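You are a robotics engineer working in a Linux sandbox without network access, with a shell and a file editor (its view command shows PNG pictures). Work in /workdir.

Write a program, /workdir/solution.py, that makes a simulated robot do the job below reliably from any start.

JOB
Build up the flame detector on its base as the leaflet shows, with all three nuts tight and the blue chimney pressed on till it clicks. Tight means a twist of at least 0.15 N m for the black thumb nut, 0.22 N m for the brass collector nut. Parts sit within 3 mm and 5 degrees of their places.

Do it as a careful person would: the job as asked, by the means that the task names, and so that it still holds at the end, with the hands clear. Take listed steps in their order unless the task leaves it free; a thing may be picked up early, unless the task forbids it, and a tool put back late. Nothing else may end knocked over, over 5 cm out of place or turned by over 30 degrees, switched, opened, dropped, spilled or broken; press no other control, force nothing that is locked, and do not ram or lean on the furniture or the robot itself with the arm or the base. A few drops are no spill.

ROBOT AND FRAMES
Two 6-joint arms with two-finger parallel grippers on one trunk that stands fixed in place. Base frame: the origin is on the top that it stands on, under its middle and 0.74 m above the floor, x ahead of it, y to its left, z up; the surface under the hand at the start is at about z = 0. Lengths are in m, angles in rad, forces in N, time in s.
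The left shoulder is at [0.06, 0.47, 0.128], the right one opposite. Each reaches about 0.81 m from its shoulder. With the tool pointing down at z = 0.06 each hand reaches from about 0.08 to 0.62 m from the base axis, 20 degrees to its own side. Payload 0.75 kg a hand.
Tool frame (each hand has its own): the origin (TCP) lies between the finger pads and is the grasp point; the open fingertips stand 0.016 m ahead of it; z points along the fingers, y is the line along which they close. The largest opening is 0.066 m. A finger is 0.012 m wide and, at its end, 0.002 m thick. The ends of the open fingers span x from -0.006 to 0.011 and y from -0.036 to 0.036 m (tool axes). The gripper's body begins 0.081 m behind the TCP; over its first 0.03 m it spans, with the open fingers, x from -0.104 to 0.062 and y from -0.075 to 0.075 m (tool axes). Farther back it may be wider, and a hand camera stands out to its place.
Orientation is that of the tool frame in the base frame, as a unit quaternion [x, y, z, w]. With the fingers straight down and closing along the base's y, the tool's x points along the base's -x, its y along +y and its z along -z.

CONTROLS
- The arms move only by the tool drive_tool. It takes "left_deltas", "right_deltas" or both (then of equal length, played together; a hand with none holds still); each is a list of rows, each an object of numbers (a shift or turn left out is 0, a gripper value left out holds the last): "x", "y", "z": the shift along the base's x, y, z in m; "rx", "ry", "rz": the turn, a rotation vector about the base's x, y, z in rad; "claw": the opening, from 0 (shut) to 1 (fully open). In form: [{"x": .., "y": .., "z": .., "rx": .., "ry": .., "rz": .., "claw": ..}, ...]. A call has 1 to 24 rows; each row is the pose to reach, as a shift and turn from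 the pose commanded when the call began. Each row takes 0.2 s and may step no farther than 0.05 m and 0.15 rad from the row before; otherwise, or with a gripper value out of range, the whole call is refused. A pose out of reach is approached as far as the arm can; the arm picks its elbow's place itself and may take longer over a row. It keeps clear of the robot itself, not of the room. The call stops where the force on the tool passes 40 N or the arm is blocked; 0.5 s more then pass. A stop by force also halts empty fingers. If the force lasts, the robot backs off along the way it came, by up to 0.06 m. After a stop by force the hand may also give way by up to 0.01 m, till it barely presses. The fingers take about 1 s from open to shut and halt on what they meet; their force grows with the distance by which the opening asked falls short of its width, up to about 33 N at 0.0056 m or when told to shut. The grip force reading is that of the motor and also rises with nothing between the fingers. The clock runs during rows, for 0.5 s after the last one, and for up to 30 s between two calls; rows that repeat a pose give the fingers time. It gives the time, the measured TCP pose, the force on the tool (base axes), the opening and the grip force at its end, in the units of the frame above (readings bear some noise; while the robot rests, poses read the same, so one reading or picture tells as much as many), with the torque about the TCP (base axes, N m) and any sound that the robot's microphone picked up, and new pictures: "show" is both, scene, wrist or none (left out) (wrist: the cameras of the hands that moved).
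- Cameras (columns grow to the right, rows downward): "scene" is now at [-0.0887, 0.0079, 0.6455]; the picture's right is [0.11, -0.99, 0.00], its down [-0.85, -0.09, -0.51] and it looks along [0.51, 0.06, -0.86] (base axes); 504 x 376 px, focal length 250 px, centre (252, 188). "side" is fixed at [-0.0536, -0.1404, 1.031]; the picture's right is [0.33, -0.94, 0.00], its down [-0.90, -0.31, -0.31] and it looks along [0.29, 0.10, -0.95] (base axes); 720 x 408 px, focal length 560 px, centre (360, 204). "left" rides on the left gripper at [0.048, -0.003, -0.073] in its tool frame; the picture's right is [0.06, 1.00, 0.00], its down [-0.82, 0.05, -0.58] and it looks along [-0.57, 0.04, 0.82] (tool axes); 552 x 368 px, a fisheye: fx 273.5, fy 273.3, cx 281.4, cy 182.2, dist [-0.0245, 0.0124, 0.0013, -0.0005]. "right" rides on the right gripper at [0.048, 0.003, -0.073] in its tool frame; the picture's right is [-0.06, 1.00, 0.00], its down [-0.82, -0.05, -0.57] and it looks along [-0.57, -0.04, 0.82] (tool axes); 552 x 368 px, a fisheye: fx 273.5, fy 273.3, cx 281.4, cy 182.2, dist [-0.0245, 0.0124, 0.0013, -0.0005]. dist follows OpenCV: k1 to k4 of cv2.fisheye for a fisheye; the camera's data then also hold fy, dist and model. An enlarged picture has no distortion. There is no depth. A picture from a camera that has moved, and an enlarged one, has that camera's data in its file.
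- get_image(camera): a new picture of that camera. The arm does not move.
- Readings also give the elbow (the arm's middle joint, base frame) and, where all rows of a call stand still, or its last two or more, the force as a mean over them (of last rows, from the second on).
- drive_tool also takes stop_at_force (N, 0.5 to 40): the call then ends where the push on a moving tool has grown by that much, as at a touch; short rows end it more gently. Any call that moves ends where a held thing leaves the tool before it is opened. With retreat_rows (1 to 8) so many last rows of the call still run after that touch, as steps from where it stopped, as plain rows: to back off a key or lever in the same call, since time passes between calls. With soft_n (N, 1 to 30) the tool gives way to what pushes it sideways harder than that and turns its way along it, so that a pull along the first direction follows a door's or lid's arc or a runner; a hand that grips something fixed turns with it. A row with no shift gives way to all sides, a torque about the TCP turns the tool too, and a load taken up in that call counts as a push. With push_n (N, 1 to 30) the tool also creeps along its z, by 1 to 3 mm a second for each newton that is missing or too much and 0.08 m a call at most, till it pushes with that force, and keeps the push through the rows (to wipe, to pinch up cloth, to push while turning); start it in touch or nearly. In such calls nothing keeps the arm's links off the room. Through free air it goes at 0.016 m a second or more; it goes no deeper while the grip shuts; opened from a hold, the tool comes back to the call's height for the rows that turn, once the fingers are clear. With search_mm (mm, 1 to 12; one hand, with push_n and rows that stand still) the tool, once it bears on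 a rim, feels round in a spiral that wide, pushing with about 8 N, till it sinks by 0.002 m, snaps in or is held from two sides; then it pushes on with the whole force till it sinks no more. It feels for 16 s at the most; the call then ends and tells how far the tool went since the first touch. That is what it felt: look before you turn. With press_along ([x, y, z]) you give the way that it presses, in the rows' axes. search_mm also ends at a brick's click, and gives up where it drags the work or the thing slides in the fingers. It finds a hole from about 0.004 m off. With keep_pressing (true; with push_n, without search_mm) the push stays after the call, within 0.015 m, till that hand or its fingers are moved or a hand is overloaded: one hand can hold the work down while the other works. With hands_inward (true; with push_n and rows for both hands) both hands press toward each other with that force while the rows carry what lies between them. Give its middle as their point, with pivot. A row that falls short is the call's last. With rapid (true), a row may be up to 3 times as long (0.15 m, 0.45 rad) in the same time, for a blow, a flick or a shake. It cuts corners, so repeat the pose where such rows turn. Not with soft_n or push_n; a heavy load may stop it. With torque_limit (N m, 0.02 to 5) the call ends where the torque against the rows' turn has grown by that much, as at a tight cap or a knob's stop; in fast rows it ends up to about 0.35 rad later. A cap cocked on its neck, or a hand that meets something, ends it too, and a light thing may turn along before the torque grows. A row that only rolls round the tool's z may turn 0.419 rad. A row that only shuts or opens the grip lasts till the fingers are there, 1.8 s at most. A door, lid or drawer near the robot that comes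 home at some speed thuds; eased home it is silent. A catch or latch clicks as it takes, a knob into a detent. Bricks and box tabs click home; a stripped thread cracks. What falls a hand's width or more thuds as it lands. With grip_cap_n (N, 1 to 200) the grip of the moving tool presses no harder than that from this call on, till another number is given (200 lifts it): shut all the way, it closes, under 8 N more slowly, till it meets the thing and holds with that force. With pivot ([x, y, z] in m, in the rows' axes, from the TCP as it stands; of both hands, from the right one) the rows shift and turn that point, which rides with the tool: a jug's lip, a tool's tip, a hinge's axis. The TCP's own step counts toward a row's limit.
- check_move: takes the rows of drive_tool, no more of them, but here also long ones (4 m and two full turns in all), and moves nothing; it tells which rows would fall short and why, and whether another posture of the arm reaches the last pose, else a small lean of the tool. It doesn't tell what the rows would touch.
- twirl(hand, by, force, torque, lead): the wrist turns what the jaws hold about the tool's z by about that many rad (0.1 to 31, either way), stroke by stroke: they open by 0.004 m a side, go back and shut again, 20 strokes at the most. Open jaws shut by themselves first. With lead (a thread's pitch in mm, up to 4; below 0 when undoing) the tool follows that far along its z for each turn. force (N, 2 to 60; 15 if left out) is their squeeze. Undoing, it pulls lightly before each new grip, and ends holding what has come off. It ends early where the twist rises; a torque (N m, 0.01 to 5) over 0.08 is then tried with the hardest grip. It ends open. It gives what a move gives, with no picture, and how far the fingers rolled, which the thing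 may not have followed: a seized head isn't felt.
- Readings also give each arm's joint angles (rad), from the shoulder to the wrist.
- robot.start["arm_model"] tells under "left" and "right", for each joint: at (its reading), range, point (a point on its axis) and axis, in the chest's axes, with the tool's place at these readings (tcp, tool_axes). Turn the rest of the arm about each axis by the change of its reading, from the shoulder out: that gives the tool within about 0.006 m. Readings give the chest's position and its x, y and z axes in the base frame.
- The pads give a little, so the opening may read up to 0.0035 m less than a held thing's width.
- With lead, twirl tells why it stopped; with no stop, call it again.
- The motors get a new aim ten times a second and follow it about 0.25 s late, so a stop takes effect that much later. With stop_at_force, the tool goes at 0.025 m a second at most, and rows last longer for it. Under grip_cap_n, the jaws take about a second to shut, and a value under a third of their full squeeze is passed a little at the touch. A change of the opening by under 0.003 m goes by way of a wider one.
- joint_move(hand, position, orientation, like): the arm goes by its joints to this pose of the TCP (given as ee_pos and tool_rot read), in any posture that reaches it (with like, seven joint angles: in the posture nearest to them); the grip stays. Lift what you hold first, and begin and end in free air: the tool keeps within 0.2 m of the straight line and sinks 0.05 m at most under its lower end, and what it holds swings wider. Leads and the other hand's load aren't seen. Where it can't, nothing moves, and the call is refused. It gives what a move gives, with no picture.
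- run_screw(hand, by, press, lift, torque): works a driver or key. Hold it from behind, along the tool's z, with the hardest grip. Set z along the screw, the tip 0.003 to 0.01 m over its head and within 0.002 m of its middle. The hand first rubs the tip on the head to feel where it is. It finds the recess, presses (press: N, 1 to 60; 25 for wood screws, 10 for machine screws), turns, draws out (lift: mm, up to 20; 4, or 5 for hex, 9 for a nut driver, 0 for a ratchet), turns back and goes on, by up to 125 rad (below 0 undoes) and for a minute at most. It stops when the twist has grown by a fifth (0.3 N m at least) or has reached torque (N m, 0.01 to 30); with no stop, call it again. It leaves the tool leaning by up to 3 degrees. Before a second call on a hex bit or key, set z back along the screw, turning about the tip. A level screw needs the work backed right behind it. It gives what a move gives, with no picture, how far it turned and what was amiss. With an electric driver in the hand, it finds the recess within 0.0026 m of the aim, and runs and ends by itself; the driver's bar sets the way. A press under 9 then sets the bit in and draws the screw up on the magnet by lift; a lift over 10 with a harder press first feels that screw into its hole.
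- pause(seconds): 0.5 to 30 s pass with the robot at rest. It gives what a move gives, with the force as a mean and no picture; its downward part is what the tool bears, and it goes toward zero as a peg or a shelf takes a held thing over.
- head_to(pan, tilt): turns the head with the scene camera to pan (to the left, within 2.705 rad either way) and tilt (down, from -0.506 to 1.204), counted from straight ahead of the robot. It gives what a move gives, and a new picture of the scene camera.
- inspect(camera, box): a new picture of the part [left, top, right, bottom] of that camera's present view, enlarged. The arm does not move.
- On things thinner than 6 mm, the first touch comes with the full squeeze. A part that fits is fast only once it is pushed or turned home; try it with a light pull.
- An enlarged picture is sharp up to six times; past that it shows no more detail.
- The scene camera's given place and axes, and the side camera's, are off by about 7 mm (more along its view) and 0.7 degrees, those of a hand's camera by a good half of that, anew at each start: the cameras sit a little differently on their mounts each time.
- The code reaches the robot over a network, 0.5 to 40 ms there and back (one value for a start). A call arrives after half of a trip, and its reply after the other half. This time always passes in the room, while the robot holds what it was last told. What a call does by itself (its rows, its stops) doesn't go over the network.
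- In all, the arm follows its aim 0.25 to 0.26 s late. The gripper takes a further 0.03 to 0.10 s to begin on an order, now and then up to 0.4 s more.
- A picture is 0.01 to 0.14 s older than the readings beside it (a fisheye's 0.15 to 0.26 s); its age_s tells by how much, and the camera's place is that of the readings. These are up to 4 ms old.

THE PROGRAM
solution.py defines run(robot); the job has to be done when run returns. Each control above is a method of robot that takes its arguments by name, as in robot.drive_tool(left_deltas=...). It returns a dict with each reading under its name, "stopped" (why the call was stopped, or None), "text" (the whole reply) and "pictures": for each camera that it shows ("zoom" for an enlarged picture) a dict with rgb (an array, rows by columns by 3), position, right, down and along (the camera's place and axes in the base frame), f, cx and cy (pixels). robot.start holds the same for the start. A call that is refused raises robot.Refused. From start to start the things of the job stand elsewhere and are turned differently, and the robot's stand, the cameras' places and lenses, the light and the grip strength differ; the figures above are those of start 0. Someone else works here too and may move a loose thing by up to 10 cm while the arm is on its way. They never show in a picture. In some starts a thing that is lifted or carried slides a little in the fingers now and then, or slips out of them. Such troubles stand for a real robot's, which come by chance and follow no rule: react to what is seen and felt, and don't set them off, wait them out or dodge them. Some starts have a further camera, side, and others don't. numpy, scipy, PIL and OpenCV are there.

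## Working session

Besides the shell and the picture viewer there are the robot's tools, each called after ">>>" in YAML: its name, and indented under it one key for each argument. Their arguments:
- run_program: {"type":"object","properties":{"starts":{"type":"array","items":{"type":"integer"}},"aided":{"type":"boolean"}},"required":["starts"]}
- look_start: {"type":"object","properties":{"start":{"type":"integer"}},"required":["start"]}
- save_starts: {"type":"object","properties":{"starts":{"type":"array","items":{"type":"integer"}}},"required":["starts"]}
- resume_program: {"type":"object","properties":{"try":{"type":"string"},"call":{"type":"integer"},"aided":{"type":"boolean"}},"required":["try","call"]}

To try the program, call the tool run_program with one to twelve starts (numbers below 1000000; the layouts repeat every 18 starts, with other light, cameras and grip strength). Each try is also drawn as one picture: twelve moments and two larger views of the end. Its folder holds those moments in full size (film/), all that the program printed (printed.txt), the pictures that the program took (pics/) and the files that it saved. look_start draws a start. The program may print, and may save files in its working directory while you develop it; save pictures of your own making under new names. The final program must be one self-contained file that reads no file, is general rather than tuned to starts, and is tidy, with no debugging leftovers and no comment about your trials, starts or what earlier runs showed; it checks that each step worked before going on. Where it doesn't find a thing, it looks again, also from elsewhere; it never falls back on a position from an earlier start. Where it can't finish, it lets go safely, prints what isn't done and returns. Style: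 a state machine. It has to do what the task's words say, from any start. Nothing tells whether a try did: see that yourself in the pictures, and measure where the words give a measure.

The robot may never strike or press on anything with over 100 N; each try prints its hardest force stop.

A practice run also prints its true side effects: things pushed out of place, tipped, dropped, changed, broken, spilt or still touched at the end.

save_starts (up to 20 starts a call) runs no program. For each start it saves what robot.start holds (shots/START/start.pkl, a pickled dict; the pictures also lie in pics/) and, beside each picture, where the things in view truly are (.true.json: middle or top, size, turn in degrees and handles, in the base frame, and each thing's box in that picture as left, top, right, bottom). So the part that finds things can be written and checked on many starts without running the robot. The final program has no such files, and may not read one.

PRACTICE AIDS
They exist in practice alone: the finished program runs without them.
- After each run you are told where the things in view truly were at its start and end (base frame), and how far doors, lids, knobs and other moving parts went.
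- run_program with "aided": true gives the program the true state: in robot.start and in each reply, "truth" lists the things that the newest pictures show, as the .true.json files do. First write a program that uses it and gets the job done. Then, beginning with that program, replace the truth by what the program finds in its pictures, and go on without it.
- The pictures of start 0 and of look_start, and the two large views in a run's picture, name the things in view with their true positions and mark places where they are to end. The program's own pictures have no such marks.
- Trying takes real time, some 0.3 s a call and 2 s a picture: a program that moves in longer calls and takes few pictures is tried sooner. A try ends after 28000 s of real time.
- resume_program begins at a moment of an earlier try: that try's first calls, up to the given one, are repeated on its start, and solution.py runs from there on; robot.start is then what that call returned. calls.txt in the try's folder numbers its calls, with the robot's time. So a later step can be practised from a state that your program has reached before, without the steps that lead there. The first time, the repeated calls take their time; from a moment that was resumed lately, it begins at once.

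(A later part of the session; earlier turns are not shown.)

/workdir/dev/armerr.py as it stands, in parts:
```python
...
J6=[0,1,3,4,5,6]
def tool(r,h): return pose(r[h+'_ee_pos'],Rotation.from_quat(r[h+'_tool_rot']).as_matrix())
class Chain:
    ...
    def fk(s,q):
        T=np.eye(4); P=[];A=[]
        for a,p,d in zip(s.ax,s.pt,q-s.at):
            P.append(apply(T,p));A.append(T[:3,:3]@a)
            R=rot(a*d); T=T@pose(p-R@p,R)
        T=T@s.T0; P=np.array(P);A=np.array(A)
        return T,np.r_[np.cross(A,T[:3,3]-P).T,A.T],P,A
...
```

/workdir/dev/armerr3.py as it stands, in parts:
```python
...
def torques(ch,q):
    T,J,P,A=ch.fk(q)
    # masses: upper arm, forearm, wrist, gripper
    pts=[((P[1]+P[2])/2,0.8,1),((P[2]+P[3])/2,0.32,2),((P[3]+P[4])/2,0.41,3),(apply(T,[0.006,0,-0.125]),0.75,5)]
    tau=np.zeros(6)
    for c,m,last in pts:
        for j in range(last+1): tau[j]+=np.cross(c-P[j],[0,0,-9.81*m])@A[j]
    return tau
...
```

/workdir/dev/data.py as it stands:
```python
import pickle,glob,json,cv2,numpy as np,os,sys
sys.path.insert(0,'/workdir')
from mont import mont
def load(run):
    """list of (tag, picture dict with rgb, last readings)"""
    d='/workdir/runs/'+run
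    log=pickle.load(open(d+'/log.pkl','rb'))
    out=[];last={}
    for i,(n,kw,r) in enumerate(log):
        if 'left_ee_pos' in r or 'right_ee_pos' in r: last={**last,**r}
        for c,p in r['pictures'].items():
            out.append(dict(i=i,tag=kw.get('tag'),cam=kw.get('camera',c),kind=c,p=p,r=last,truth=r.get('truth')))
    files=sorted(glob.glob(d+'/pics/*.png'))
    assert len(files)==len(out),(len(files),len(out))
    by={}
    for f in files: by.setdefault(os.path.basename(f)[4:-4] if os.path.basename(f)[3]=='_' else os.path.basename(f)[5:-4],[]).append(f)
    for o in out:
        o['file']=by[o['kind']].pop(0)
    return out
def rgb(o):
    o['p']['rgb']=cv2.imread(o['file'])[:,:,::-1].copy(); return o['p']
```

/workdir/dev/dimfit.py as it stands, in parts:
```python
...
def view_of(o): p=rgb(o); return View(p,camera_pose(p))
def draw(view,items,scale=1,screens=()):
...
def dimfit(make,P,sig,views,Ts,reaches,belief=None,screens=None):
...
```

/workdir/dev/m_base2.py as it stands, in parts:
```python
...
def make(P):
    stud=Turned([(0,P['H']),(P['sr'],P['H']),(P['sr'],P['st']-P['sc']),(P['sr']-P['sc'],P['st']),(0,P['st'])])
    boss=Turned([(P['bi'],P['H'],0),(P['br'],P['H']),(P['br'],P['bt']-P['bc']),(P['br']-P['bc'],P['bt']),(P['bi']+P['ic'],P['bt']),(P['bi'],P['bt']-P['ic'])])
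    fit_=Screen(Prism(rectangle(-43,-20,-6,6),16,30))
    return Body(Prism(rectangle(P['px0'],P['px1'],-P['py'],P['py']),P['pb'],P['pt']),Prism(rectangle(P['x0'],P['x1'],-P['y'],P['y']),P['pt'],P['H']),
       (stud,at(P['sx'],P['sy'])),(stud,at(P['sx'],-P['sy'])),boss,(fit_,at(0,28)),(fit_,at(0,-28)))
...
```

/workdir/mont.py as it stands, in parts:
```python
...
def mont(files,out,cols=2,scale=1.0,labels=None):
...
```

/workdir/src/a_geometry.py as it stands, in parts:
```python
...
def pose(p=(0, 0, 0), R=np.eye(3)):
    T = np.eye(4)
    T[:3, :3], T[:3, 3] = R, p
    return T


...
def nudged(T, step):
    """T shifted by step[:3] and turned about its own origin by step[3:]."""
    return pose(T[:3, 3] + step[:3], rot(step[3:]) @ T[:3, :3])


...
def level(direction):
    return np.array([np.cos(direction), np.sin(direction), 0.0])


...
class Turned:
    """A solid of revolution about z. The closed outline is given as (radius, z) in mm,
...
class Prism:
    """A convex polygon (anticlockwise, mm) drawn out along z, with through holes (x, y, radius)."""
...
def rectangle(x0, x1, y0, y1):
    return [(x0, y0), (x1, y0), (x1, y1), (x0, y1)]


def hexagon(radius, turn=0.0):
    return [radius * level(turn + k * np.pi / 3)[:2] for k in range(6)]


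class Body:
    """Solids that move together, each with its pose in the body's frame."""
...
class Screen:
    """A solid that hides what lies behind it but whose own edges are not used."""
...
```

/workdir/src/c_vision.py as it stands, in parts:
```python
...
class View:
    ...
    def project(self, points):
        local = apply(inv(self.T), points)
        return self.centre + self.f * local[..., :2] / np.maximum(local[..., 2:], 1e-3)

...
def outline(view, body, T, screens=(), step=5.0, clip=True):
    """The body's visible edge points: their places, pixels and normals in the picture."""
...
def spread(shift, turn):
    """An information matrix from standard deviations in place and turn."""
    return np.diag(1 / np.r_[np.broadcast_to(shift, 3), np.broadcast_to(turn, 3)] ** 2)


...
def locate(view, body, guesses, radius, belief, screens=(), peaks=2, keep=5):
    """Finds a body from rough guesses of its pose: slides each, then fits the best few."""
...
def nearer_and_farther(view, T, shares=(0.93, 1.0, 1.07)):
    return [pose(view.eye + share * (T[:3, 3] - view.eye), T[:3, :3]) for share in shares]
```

```bash
cd /workdir/dev; cat > lag.py <<'E'
from armerr3 import *
def ik(ch,T,q):
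    for _ in range(20):
        F,J,_,_=ch.fk(q); q=q+np.linalg.solve(J.T@J+1e-8*np.eye(6),J.T@gap(F,T))
    return q
def series(run,h):
    log=pickle.load(open(f'/workdir/runs/{run}/log.pkl','rb')); start=log[0][2]
    ch=Chain(start,h); C=tool(start,h); qp=ch.at.copy(); qcp=qp.copy(); out=[]
    for n,kw,r in log[1:]:
        if n!='drive_tool' or h+'_deltas' not in kw: continue
        row=kw[h+'_deltas'][-1]; C=nudged(C,np.array([row.get(k,0) for k in('x','y','z','rx','ry','rz')]))
        q=ik(ch,tool(r,h),np.array(r[h+'_joint angles'])[J6]); qc=ik(ch,C,q)
        Tf,J,_,_=ch.fk(q); tau=J.T@np.r_[r[h+'_contact_force'],r[h+'_ft_torque']]
        out.append(dict(q=q,qc=qc,dq=q-qp,dc=qc-qcp,tau=tau,g=torques(ch,q),kw=kw,r=r,C=C)); qp=q;qcp=qc
    return out
if __name__=='__main__':
    for run,h in(('004_start1','right'),('004_start0','left')):
        print(run,h)
        for o in series(run,h)[:52]:
            print('dc',np.round(o['dc']*1e3).astype(int),'dq',np.round(o['dq']*1e3,1),'lag',np.round((o['qc']-o['q'])*1e3,1),'tau',np.round(o['tau'],2),'q3 %.2f'%o['q'][2])
E
python3 lag.py | sed 's/  */ /g'
```

```text
004_start1 right
dc [ 178 83 -105 -2 6 182] dq [181.3 80.2 -98.8 -1.7 6.3 179.6] lag [-3.4 3.2 -5.9 -0.8 0. 2.5] tau [-0.04 0.49 1.75 0.03 1.04 0.02] q3 1.26
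dc [ 140 157 58 2 -219 146] dq [ 137.2 152.2 49.4 -1.5 -212.9 145.7] lag [-1. 8.2 2.7 2.4 -5.8 2.7] tau [-0.11 -0.54 -0.68 -0.01 -0.17 -0.01] q3 1.31
dc [ -78 227 -445 191 371 -54] dq [ -75.8 229.7 -432.8 183.7 360.7 -50.6] lag [-2.7 5.4 -9.9 9.5 4.9 -0.9] tau [ 0.42 0.38 1.76 -0.02 1.52 0.05] q3 0.88
dc [ -27 -393 645 -14 -473 -598] dq [ -29.5 -370.4 631.2 -5.3 -463.8 -595. ] lag [ -0.2 -16.7 4. 0.3 -3.8 -4. ] tau [ 0.13 -0.12 -1.96 0.2 -1.3 -0. ] q3 1.51
dc [ 160 -241 353 -283 -295 -260] dq [ 148.7 -247.7 352.7 -257.4 -291.2 -282.1] lag [ 11.3 -9.6 4.7 -25. -7.8 17.7] tau [-0.14 -0.21 -1.96 -0.08 -1.11 0.02] q3 1.86
dc [-362 255 -375 343 327 -952] dq [-361.8 239.8 -359.7 333.5 329.1 -941.5] lag [ 11.2 5.2 -10.7 -15.6 -9.9 7.3] tau [ 0.01 0.22 1.3 -0.23 0.77 -0. ] q3 1.50
dc [ 83 62 -60 -106 102 406] dq [ 86.5 61. -60.7 -105.2 98.2 399.2] lag [ 7.2 6.7 -9.8 -16.8 -6.3 13.8] tau [ 0.44 0.53 1.73 0.11 0.96 -0.01] q3 1.44
dc [ 331 -278 338 -332 -313 1036] dq [ 337. -264.5 326.5 -337.5 -319.3 1036.1] lag [ 1.6 -7.3 1.3 -11.2 -0.3 13.7] tau [ 0.27 0.01 -1.71 0.02 -1.05 0.02] q3 1.77
dc [ 130 27 35 -154 -174 828] dq [ 134.9 9. 36.5 -169. -165.8 842.4] lag [-3.1 10.5 -0.4 3.3 -8.9 -1.2] tau [ 0.11 -0.58 -0.46 0.02 0.03 0. ] q3 1.80
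dc [-361 139 -312 613 386 -81] dq [-358.3 141.7 -304. 593.4 378.6 -70.6] lag [ -6. 8.1 -8.9 23.3 -1.4 -11.3] tau [ 0.2 0.39 1.61 -0.18 0.92 -0.02] q3 1.50
dc [ 180 253 -454 -240 269 727] dq [ 180.2 263.9 -465.7 -231.3 281.2 713.4] lag [ -6.7 -3.2 2.4 14.3 -14. 1.9] tau [ 0.04 0.91 2.31 0.06 1.54 -0.02] q3 1.03
dc [-111 -173 450 -28 -506 399] dq [-106.5 -144.6 424.7 -35.9 -479.9 416.3] lag [-11.6 -31.9 27.4 22. -40.2 -15.4] tau [ 0.06 -0.06 -2.08 0.02 -1.46 0. ] q3 1.46
dc [-218 355 -761 431 729 -419] dq [-222.4 333.6 -753.4 430.8 706.7 -417.4] lag [ -7. -10.7 20.3 22.1 -18. -17. ] tau [ 0.79 1.24 2.21 -0.18 1.72 0.05] q3 0.70
dc [ 477 127 -81 -657 166 -311] dq [ 479.5 118.2 -65. -647.7 156.3 -327.6] lag [-9.6 -1.7 3.9 12.6 -8.4 -0.7] tau [-0.57 0.68 1.64 0.04 1.42 0.01] q3 0.64
dc [ -40 -410 643 27 -395 -552] dq [ -45.6 -394.6 643.6 33.3 -398.8 -551.5] lag [ -3.6 -17.3 3. 6.5 -4.2 -1.2] tau [ 0.07 -0.37 -2.15 -0.24 -1.44 0.02] q3 1.28
dc [ -31 160 -381 83 295 -364] dq [ -29.7 134.7 -362.2 84. 281.2 -362.9] lag [ -4.8 8.1 -16. 5.6 9.9 -2.3] tau [-0.33 0.65 1.88 -0.05 1.34 0.03] q3 0.92
dc [-168 -480 1085 139 -448 371] dq [ -92.1 262.4 -468.5 108.7 296.5 243.4] lag [ -80.7 -733.9 1537.2 36.1 -734.6 125.4] tau [-0.02 1.07 1.62 -0.01 1.4 0.01] q3 0.45
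dc [-134 560 -913 113 97 -95] dq [-138.7 -302.5 874.4 29.2 -825.2 -142.6] lag [ -75.8 128.5 -250. 119.4 187.2 172.9] tau [-0.22 0.21 -1.76 -0.15 -1.43 0. ] q3 1.33
dc [-2 2 -4 0 2 -1] dq [-0.4 -1.6 2.6 0.9 -2.8 -2.6] lag [ -77. 132.2 -256.4 118.4 191.7 174.1] tau [-0.1 -0.27 -1.96 -0.09 -1.36 0.01] q3 1.33
dc [-2 2 -4 0 2 -1] dq [ 0.4 1.2 -2.3 -0.9 2.9 -1.4] lag [ -79. 133.2 -257.9 119.1 190.6 174.1] tau [ 0.08 0.34 -0.99 0.03 -0.88 0.01] q3 1.33
dc [-2 2 -4 0 2 -1] dq [-1.6 -0.7 0.9 -0. -0.1 -1.6] lag [ -79.1 136.1 -262.5 119. 192.6 174.2] tau [-0.08 0.7 -0.82 -0.07 -0.93 0. ] q3 1.33
dc [-2 2 -4 0 2 -1] dq [-0.5 -1.7 2.2 -0.9 -3.1 -0.3] lag [ -80.3 140.1 -268.5 119.8 197.5 173.1] tau [ 0.34 0.05 -1.11 0.16 -0.8 0.03] q3 1.33
dc [ 2 -2 4 0 -2 1] dq [-0. -0.1 -0.2 -0. 0.3 0. ] lag [ -78.7 138. -264.5 120. 195.4 174.5] tau [ 0.19 -0. -1.68 0.12 -1.22 0.01] q3 1.33
dc [ 2 -2 4 0 -2 1] dq [-0. -0.1 -0.2 -0. 0.3 0. ] lag [ -77. 135.9 -260.5 120.1 193.3 175.9] tau [-0.39 0.07 -1.56 -0.13 -1.15 0.03] q3 1.33
dc [ 2 -2 4 0 -2 1] dq [ 0. -0.7 1.5 0. -0.8 -0. ] lag [ -75.3 134.4 -258.2 120.3 192.3 177.4] tau [ 0.22 -0.35 -2.07 0.11 -1.36 -0. ] q3 1.33
dc [ 2 -2 4 0 -2 1] dq [ 0.8 -1.1 1.8 0. -0.7 0.8] lag [ -74.5 133.3 -256.3 120.4 191.2 178. ] tau [-0. -0.3 -2.15 -0.03 -1.47 -0.02] q3 1.33
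dc [ 5 -6 11 0 -5 4] dq [ 7. -3.6 6.7 0.1 -3.1 5. ] lag [ -76.5 130.6 -251.9 120.7 189. 177.4] tau [ 0.19 -0.08 -1.79 0.07 -1.29 0.02] q3 1.34
dc [ -5 6 -11 0 5 -4] dq [ 0. -1.6 2.6 0. -1. 0. ] lag [ -81.5 138.5 -265.5 120.3 195.3 173. ] tau [-0.2 0.32 -0.25 -0.07 -0.36 0.02] q3 1.34
dc [ 1 4 -6 0 3 1] dq [-0.2 -0. -0.7 -0. 0.7 -0.2] lag [ -80.4 142.2 -271.2 120.4 197.2 174.5] tau [ 0.39 0.04 -0.36 0.17 -0.27 0.03] q3 1.34
dc [ 1 4 -6 0 3 1] dq [ 0.1 0.1 -0.9 0. 0.8 0.1] lag [ -79.5 145.7 -276.7 120.4 199. 175.7] tau [-0.22 0.92 0.91 -0.12 0.18 -0.05] q3 1.34
dc [ 1 4 -6 0 3 1] dq [-0.6 -2.2 -2.7 0.8 -1.4 -0.8] lag [ -77.9 151.6 -280.4 119.7 203. 177.8] tau [ 0.23 0.94 1.12 0.09 0.31 -0. ] q3 1.34
dc [ 1 4 -6 0 3 1] dq [ 0.2 -0.5 -4. -0. 0. 0.2] lag [ -77.1 155.8 -283. 119.8 205.6 178.9] tau [ 0.31 1.29 1.88 0.11 0.74 -0.05] q3 1.33
dc [-1 -4 6 0 -3 -1] dq [-0.1 0.3 -1.2 -0. 0.9 -0.1] lag [ -77.9 151.8 -275.3 119.7 202.1 177.7] tau [ 0.01 0.89 0.95 -0.02 0.31 -0.02] q3 1.33
dc [-1 -4 6 0 -3 -1] dq [0. 0. 0. 0. 0. 0.] lag [ -78.9 148.1 -268.9 119.7 199.5 176.4] tau [ 0.32 0.23 -0.21 0.13 -0.26 0.01] q3 1.33
dc [-1 -4 6 0 -3 -1] dq [-0. -0.1 -0.2 -0. 0.3 0. ] lag [ -79.9 144.5 -262.3 119.6 196.6 175.1] tau [ 0.26 -0.52 -1.49 0.12 -0.91 0.03] q3 1.33
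dc [-1 -4 6 0 -3 -1] dq [-0.2 0.2 3.1 -1.8 0.3 2.2] lag [ -80.7 140.7 -259.1 121.3 193.8 171.6] tau [ 0.02 -0.23 -1.67 -0.02 -1.15 -0.01] q3 1.34
dc [ -3 -11 19 0 -8 -4] dq [-2.7 -3.3 16.2 0.9 -5.7 -2.9] lag [ -81. 133.2 -256.5 120.1 192. 170.6] tau [ 0.15 0.1 -1.83 0.08 -1.39 0.05] q3 1.35
dc [ 3 11 -19 0 8 4] dq [-0. -0.2 -0.4 -0. 0.6 0. ] lag [ -78. 144.2 -274.9 120.3 199. 174.5] tau [-0.23 1.4 0.82 -0.11 -0.05 0.04] q3 1.35
dc [ 0 0 -3 0 3 0] dq [-0. -0.2 -0.4 -0. 0.6 0. ] lag [ -78. 143.9 -277. 120.3 201.4 174.9] tau [ 0.26 0.8 0.62 0.13 0.01 -0. ] q3 1.35
dc [ 0 0 -3 0 3 0] dq [-0.6 -0.1 -5.3 0.9 3.6 -0.7] lag [ -77.5 143.6 -274.2 119.4 200.7 176. ] tau [0.22 0.91 0.8 0.12 0.07 0.02] q3 1.35
dc [ 0 0 -3 0 3 0] dq [-0. 0.5 -1.9 -0. 1.4 0. ] lag [ -77.4 142.6 -274.9 119.4 202.3 176.4] tau [-0. 0.98 1.02 -0.03 0.21 -0.03] q3 1.34
dc [ 0 0 -3 0 3 0] dq [ 0.2 -1.7 -0.3 0. 2. 0.2] lag [ -77.6 143.8 -277.2 119.4 203.3 176.6] tau [ 0.12 1.22 1.52 0.03 0.5 -0.04] q3 1.34
dc [ 0 0 3 0 -3 0] dq [ 0.1 0.1 -1.1 0. 1.1 0.1] lag [ -77.7 144.2 -273.5 119.4 199.3 176.1] tau [ 0. 0.45 0.44 0.01 0.13 -0. ] q3 1.34
dc [ 0 0 3 0 -3 0] dq [ 0.1 0.1 -0.9 0. 0.8 0.1] lag [ -77.8 144.5 -270. 119.4 195.5 175.6] tau [ 0.17 0.44 -0.54 0.04 -0.53 -0.02] q3 1.34
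dc [ 0 0 3 0 -3 0] dq [ 0.1 0.2 -0.7 -0.9 -2.2 0.3] lag [ -77.9 144.8 -266.7 120.4 194.7 175. ] tau [-0.22 0.14 -0.7 -0.13 -0.53 -0.01] q3 1.34
dc [ 0 0 3 0 -3 0] dq [-0.3 -0.2 0. 0.9 -1.6 -0.5] lag [ -77.6 145.5 -264.2 119.5 193.3 175.1] tau [-0.02 0.49 -0.18 -0.02 -0.27 -0.01] q3 1.34
dc [ 0 1 7 0 -9 -1] dq [ -0.2 -1.5 5.2 -0.1 -12.6 -0.2] lag [ -77.5 148.5 -261.9 119.6 197. 174.2] tau [ 0.15 -0.92 -1.87 0.05 -0.94 0. ] q3 1.35
dc [ 0 -1 -7 0 9 1] dq [-0.1 1.3 -1.8 0. 5. -0.1] lag [ -77.4 145.7 -267.6 119.5 200.9 175.4] tau [-0.08 0.61 0.45 -0.02 -0.06 -0. ] q3 1.34
dc [ -52 -175 -109 -3 277 -21] dq [ -48.5 -185.6 -98.4 -0.7 284.2 -49.3] lag [ -80.9 156.7 -278.1 116.7 193.7 204. ] tau [ 0.58 1. 0.56 0.34 -0.19 0.05] q3 1.25
dc [-732 -792 859 -84 -19 -752] dq [-833.9 -807.5 695. 19.1 84.3 -828.6] lag [ 20.9 171.9 -114.3 13.8 90.8 280.7] tau [-0.11 -0.01 -1.24 -0.07 -0.91 0.06] q3 1.94
004_start0 left
dc [ -689 -1025 1106 1 -97 -683] dq [ -701.4 -1019.1 1079.7 7.1 -83.3 -695.2] lag [ 12.6 -5.5 26.8 -6.3 -13.5 11.8] tau [ 0.14 -0.09 -1.16 0.09 -0.81 -0.03] q3 1.97
dc [ 789 744 -647 -4 -86 789] dq [ 801.2 726. -611.5 -7.1 -101. 802.4] lag [ 0.7 12.4 -8.6 -3. 1.4 -1.3] tau [-0.31 0.64 1.62 -0.14 0.77 0.01] q3 1.36
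dc [213 126 -97 2 -35 212] dq [216.3 125.5 -88.3 -2.3 -32.1 212.3] lag [ -2.1 12.9 -16.8 1.8 -1.8 -2.1] tau [ 0.22 0.63 1.74 0.09 1.17 -0.02] q3 1.27
dc [-304 -190 516 407 -427 -458] dq [-303.9 -169.3 491.6 395.3 -418.4 -440.6] lag [ -2.6 -8.2 7.5 13.3 -10.7 -19.2] tau [-0.37 0.37 -1.33 0.02 -1.02 -0.02] q3 1.76
dc [ 415 373 -637 -585 538 1054] dq [ 421.7 346.3 -605.4 -585.9 519.7 1036. ] lag [ -9.8 18.1 -24.1 14.1 7.5 -1. ] tau [-0.27 0.99 1.98 0.11 1.06 -0.01] q3 1.15
dc [ -25 208 -405 -47 164 456] dq [ -22.6 224.5 -426.1 -51.4 181.5 450.3] lag [-12.1 1.1 -2.5 18.1 -10.4 4.5] tau [-0.06 0.75 1.7 0.2 1.38 -0.02] q3 0.73
dc [-258 94 -319 318 162 324] dq [-262.1 166.5 -478.7 308.1 249.2 331.2] lag [ -7.9 -71.7 157.1 27.5 -97.1 -2.6] tau [-0.08 0.11 0.4 -0.06 0.63 0.01] q3 0.25
dc [ 136 -526 1107 -125 -765 -205] dq [ 132.6 -575.3 1250.1 -113.4 -825.8 -190.8] lag [ -4.6 -22.5 13.9 15.7 -36.1 -16.4] tau [ 0.08 -0.18 -1.87 0.01 -1.21 -0.01] q3 1.50
dc [ 170 54 -66 -287 59 -369] dq [ 170.1 21.1 -45.4 -281.6 37.4 -374.1] lag [ -4.7 9.9 -6.3 10.2 -14.3 -11.5] tau [-0.25 -0.41 0.54 0.01 0.72 0.02] q3 1.45
dc [-201 -315 391 357 -292 -891] dq [-198.1 -297. 379.9 355.8 -297.2 -888.5] lag [ -7.7 -7.7 4.4 11.2 -8.9 -13.8] tau [-0.05 0.09 -1.48 -0.04 -0.89 0. ] q3 1.83
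dc [ -79 434 -803 70 863 -536] dq [ -85.6 408.3 -777.4 89. 844. -544.4] lag [ -0.7 18.1 -21.6 -8.3 10.3 -5.3] tau [0.47 0.25 1.5 0.08 1.06 0.03] q3 1.06
dc [ -53 -469 947 -22 -975 -618] dq [ -56.2 -447.6 916.1 -13.9 -941.3 -634. ] lag [ 2.9 -3.1 9. -16. -23.8 11. ] tau [ 0.08 -0.04 -1.44 0.06 -0.8 -0.01] q3 1.97
dc [ -29 266 -699 7 795 -478] dq [ -34.3 260.5 -688.9 14.8 784.5 -464.3] lag [ 8.4 2.2 -1.3 -23.8 -13.7 -3.1] tau [0.14 0.6 1.68 0.01 0.91 0.05] q3 1.28
dc [ 251 -19 67 -292 -48 532] dq [ 250.7 -9.6 48.2 -293.8 -51.2 515.5] lag [ 9.2 -7.6 17.8 -22.3 -10.9 13.4] tau [-0.01 -0.03 -0.96 -0.07 -0.84 0. ] q3 1.33
dc [-282 -147 454 474 -499 234] dq [-274.5 -146.5 467.2 459.7 -496.5 245.3] lag [ 1.9 -7.7 4.8 -7.7 -12.9 2.4] tau [-0.02 0.21 -1.27 0.14 -0.85 -0.01] q3 1.80
dc [ 369 287 -593 -469 576 1050] dq [ 372.5 266.2 -579.1 -478.7 561.5 1048.5] lag [-1.3 12.6 -8.8 2. 1.9 4.3] tau [-0.01 0.74 1.84 0.26 0.96 -0.03] q3 1.22
dc [-122 261 -275 123 179 188] dq [-119.7 262.2 -276.1 110.4 180. 183.7] lag [-4. 10.9 -7.8 14.4 0.6 8.3] tau [-0.43 0.29 1.62 -0.16 1.24 -0.02] q3 0.94
dc [ 171 -296 502 -184 -467 -367] dq [ 166.4 -275.1 492.2 -166.6 -459.8 -356. ] lag [ 0.9 -9.8 2. -2.5 -6.2 -2.5] tau [-0.02 0.29 -1.7 -0.17 -1.36 0.01] q3 1.44
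dc [-377 -158 -97 258 173 -134] dq [-372.9 -148.9 -94.8 245.7 167.2 -132. ] lag [ -3.1 -18.8 -0.3 9.2 -0.7 -4.6] tau [ 0.02 1.01 0.49 -0.01 -0.3 0.02] q3 1.34
dc [-811 -731 631 21 107 -808] dq [-833.8 -747.2 603.1 41.1 121.9 -826.7] lag [ 19.9 -2.1 27.6 -10.5 -15.4 14.3] tau [ 0.06 -0.1 -0.72 0.05 -0.45 0.02] q3 1.94
```

```bash
cd /workdir/dev; cat > m_parts.py <<'E'
from dimfit import *
import sys
def ins(P): 
    R,r,H,c,d=P['R'],P['r'],P['H'],P['c'],P['d']
    return Body(Turned([(r+d,0),(R-c,0),(R,c),(R,H-c),(R-c,H),(r+d,H),(r,H-d),(r,d)]))
def thumb(P): return Body(Turned([(P['r'],0),(P['hub'],0),(P['hub'],P['h1']),(P['R'],P['h1']),(P['R'],P['H']),(P['ring'],P['H']),(P['r'],P['H'])]))
def brass(P): return Body(Turned([(P['ri'],0),(P['R0'],0),(P['R0'],P['h1']),(P['R'],P['h1']),(P['R'],P['H']),(P['r'],P['H']),(P['r'],P['h2']),(P['ri'],P['h2'],0)]))
def chim(P): return Body(Turned([(P['r'],0),(P['R0'],0),(P['R0'],P['h1']),(P['R'],P['h2']),(P['R'],P['H']-P['c']),(P['R']-P['c'],P['H']),(P['r'],P['H'])]))
def tube(P): return Body(Turned([(P['r'],0),(P['R0'],0),(P['R0'],P['h1']),(P['F'],P['h1']),(P['F'],P['h2']),(P['R'],P['h2']),(P['R'],P['H']),(P['r'],P['H'])]))
def jet(P): return Body(Turned([(0,0),(P['R0'],0),(P['R0'],P['h1']),(0,P['h1'])]),Prism(hexagon(P['hex']),P['h1'],P['h2']),Turned([(0,P['h2']),(P['t0'],P['h2']),(P['t'],P['H']),(0,P['H'])]))
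def gasket(P): return Body(Prism(rectangle(P['x0'],P['x1'],-P['y'],P['y']),0,2,[(P['hx'],P['hy'],P['hr']),(P['hx'],-P['hy'],P['hr']),(0,0,P['cr'])],foot_shows=False))
def housing(P):
    return Body(Prism(rectangle(P['x0'],P['x1'],-P['y'],P['y']),0,P['t'],[(P['hx'],P['hy'],P['hr']),(P['hx'],-P['hy'],P['hr'])]),
       Turned([(P['r'],P['t'],0),(P['R'],P['t']),(P['R'],P['H']-P['c']),(P['R']-P['c'],P['H']),(P['r']+P['d'],P['H']),(P['r'],P['H']-P['d'])]),Screen(Prism(rectangle(-32,-12,-5,5),17,30)))
M={'white insulator':(ins,dict(R=11,r=6.2,H=12,c=0.5,d=1),dict(R=0,c=.3,d=.3)),
 'black thumb nut':(thumb,dict(R=10.8,r=3,H=14,hub=7,h1=4,ring=4.2),dict(H=0)),
 'brass collector nut':(brass,dict(R=18.5,R0=17.5,r=7,ri=15,H=34,h1=14,h2=30),dict(H=0)),
 'blue chimney':(chim,dict(R=10,R0=12,r=6.2,H=28,h1=4,h2=6,c=0.5),dict(R0=0,c=.3)),
 'collector tube':(tube,dict(R=6,R0=6,r=5,F=10.5,H=65,h1=37,h2=39),dict(H=0)),
 'flame jet':(jet,dict(R0=3,hex=5.7,h1=20,h2=31,H=40,t0=2,t=1.3),dict(H=0)),
 'red gasket':(gasket,dict(x0=-23,x1=23,y=58,hx=8,hy=48,hr=4,cr=9),dict(y=0)),
 'detector housing':(housing,dict(x0=-25,x1=25,y=58,hx=8,hy=48,hr=3.7,t=5,r=11.3,R=15,H=52,c=1,d=1),dict(y=0,c=.3,d=.3))}
def guesses(v,t,H):
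    c=np.array(t['centre']); tl=t['tilt']*DEG; G=[]
    big=t['size'][0]>0.1
    if big: Rs=[rot(Z*(t['yaw']+90)*DEG)]
    elif t['name']=='flame jet': Rs=[rot(Z*a*DEG) for a in range(0,60,10)]
    elif tl==0: Rs=[np.eye(3)]
    else: Rs=[rot(level(a*DEG)*tl) for a in range(0,360,10)]
    for R in Rs:
        G+=nearer_and_farther(v,pose(c-R@Z*H/2*MM,R),(0.86,0.93,1,1.07))
    return G
if __name__=='__main__':
  ims=[]
  for n in sys.argv[1:]:
    name=[k for k in M if n in k][0]; make,P,sig=M[name]; V=[];Ts=[]
    for s in (0,4,6,7,8):
        L=load(f'005_start{s}'); truth=pickle.load(open(f'/workdir/runs/005_start{s}/log.pkl','rb'))[0][2]['truth']
        for o in L:
            if o['tag']!=name: continue
            v=view_of(o); t=min([t for t in truth if t['name']==name],key=lambda t:np.linalg.norm(v.project(np.array(t['centre']))-276))
            f=locate(v,make(P),guesses(v,t,P.get('H',2)),0.025,spread(0.02,0.15),keep=6); v.cache={}
            if f.support>0.25: V.append(v);Ts.append(f.T)
    print(name)
    P,Ts=dimfit(make,P,{'*':1.5,**sig},V,Ts,(10,8,8,6,6,4,4,3,3,2,2))
    idx=np.linspace(0,len(V)-1,5).astype(int)
    for i in idx:
        im=draw(V[i],[(make(P),Ts[i])]); px=outline(V[i],make(P),Ts[i])[1]; c=(px.min(0)+px.max(0))/2; s=max(np.ptp(px,axis=0))*1.15
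        ims.append(cv2.warpAffine(im,np.c_[np.eye(2)*315/s,157-c*315/s],(315,315),flags=cv2.INTER_CUBIC))
  mont(ims,'/tmp/'+sys.argv[1]+'.png',5,1)
E
(python3 m_parts.py insul thumb brass chim > /tmp/o1 2>&1 &  python3 m_parts.py tube jet gasket housing > /tmp/o2 2>&1; wait); cat /tmp/o1 /tmp/o2
```

```text
white insulator
support [0.78 0.84 0.75 0.73 0.78 0.81 0.78 0.83 0.7  0.69 0.74 0.79 0.72 0.7
 0.76 0.84 0.74 0.8  0.7  0.79]
{'r': '6.46~0.01', 'H': '12.25~0.02', 'c': '0.41~0.01', 'd': '0.83~0.01'}
black thumb nut
support [0.6  0.57 0.72 0.49 0.69 0.64 0.69 0.58 0.62 0.57 0.64 0.59 0.71 0.61
 0.68 0.63 0.6  0.66 0.72]
{'R': '10.39~0.02', 'r': '3.03~0.01', 'hub': '6.94~0.03', 'h1': '4.02~0.02', 'ring': '4.29~0.01'}
brass collector nut
support [0.52 0.53 0.35 0.48 0.54 0.58 0.56 0.63]
{'R': '19.09~0.03', 'R0': '18.22~0.03', 'r': '7.48~0.02', 'ri': '15.58~0.03', 'h1': '14.34~0.03', 'h2': '30.07~0.04'}
blue chimney
support [0.79 0.86 0.79 0.85 0.66 0.69 0.78 0.84 0.79 0.84]
{'R': '10.00~0.01', 'r': '6.34~0.01', 'H': '28.11~0.04', 'h1': '3.97~0.02', 'h2': '6.01~0.03', 'c': '0.49~0.01'}
collector tube
support [0.69 0.76 0.6  0.74 0.59 0.75 0.46 0.43 0.59 0.71]
{'R': '6.22~0.05', 'R0': '6.19~0.04', 'r': '4.91~0.06', 'F': '11.02~0.09', 'h1': '37.14~0.13', 'h2': '39.22~0.10'}
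flame jet
support [0.5  0.64 0.53 0.62 0.46 0.62 0.46 0.68 0.45 0.69]
{'R0': '3.02~0.03', 'hex': '5.62~0.06', 'h1': '19.77~0.09', 'h2': '30.68~0.08', 't0': '1.88~0.05', 't': '1.19~0.04'}
red gasket
support [0.87 0.67 0.83 0.66 0.77 0.68 0.76 0.61 0.87 0.7 ]
{'x0': '-23.13~0.09', 'x1': '22.80~0.14', 'hx': '8.00~0.09', 'hy': '48.13~0.08', 'hr': '3.75~0.05', 'cr': '8.74~0.04'}
detector housing
support [0.72 0.78 0.74 0.81 0.47 0.85 0.59 0.36 0.76 0.76]
{'x0': '-23.16~0.09', 'x1': '22.91~0.08', 'hx': '7.92~0.10', 'hy': '48.09~0.06', 'hr': '3.73~0.04', 't': '5.08~0.11', 'r': '11.23~0.05', 'R': '14.86~0.04', 'H': '50.92~0.17', 'c': '0.32~0.06', 'd': '0.22~0.06'}
```

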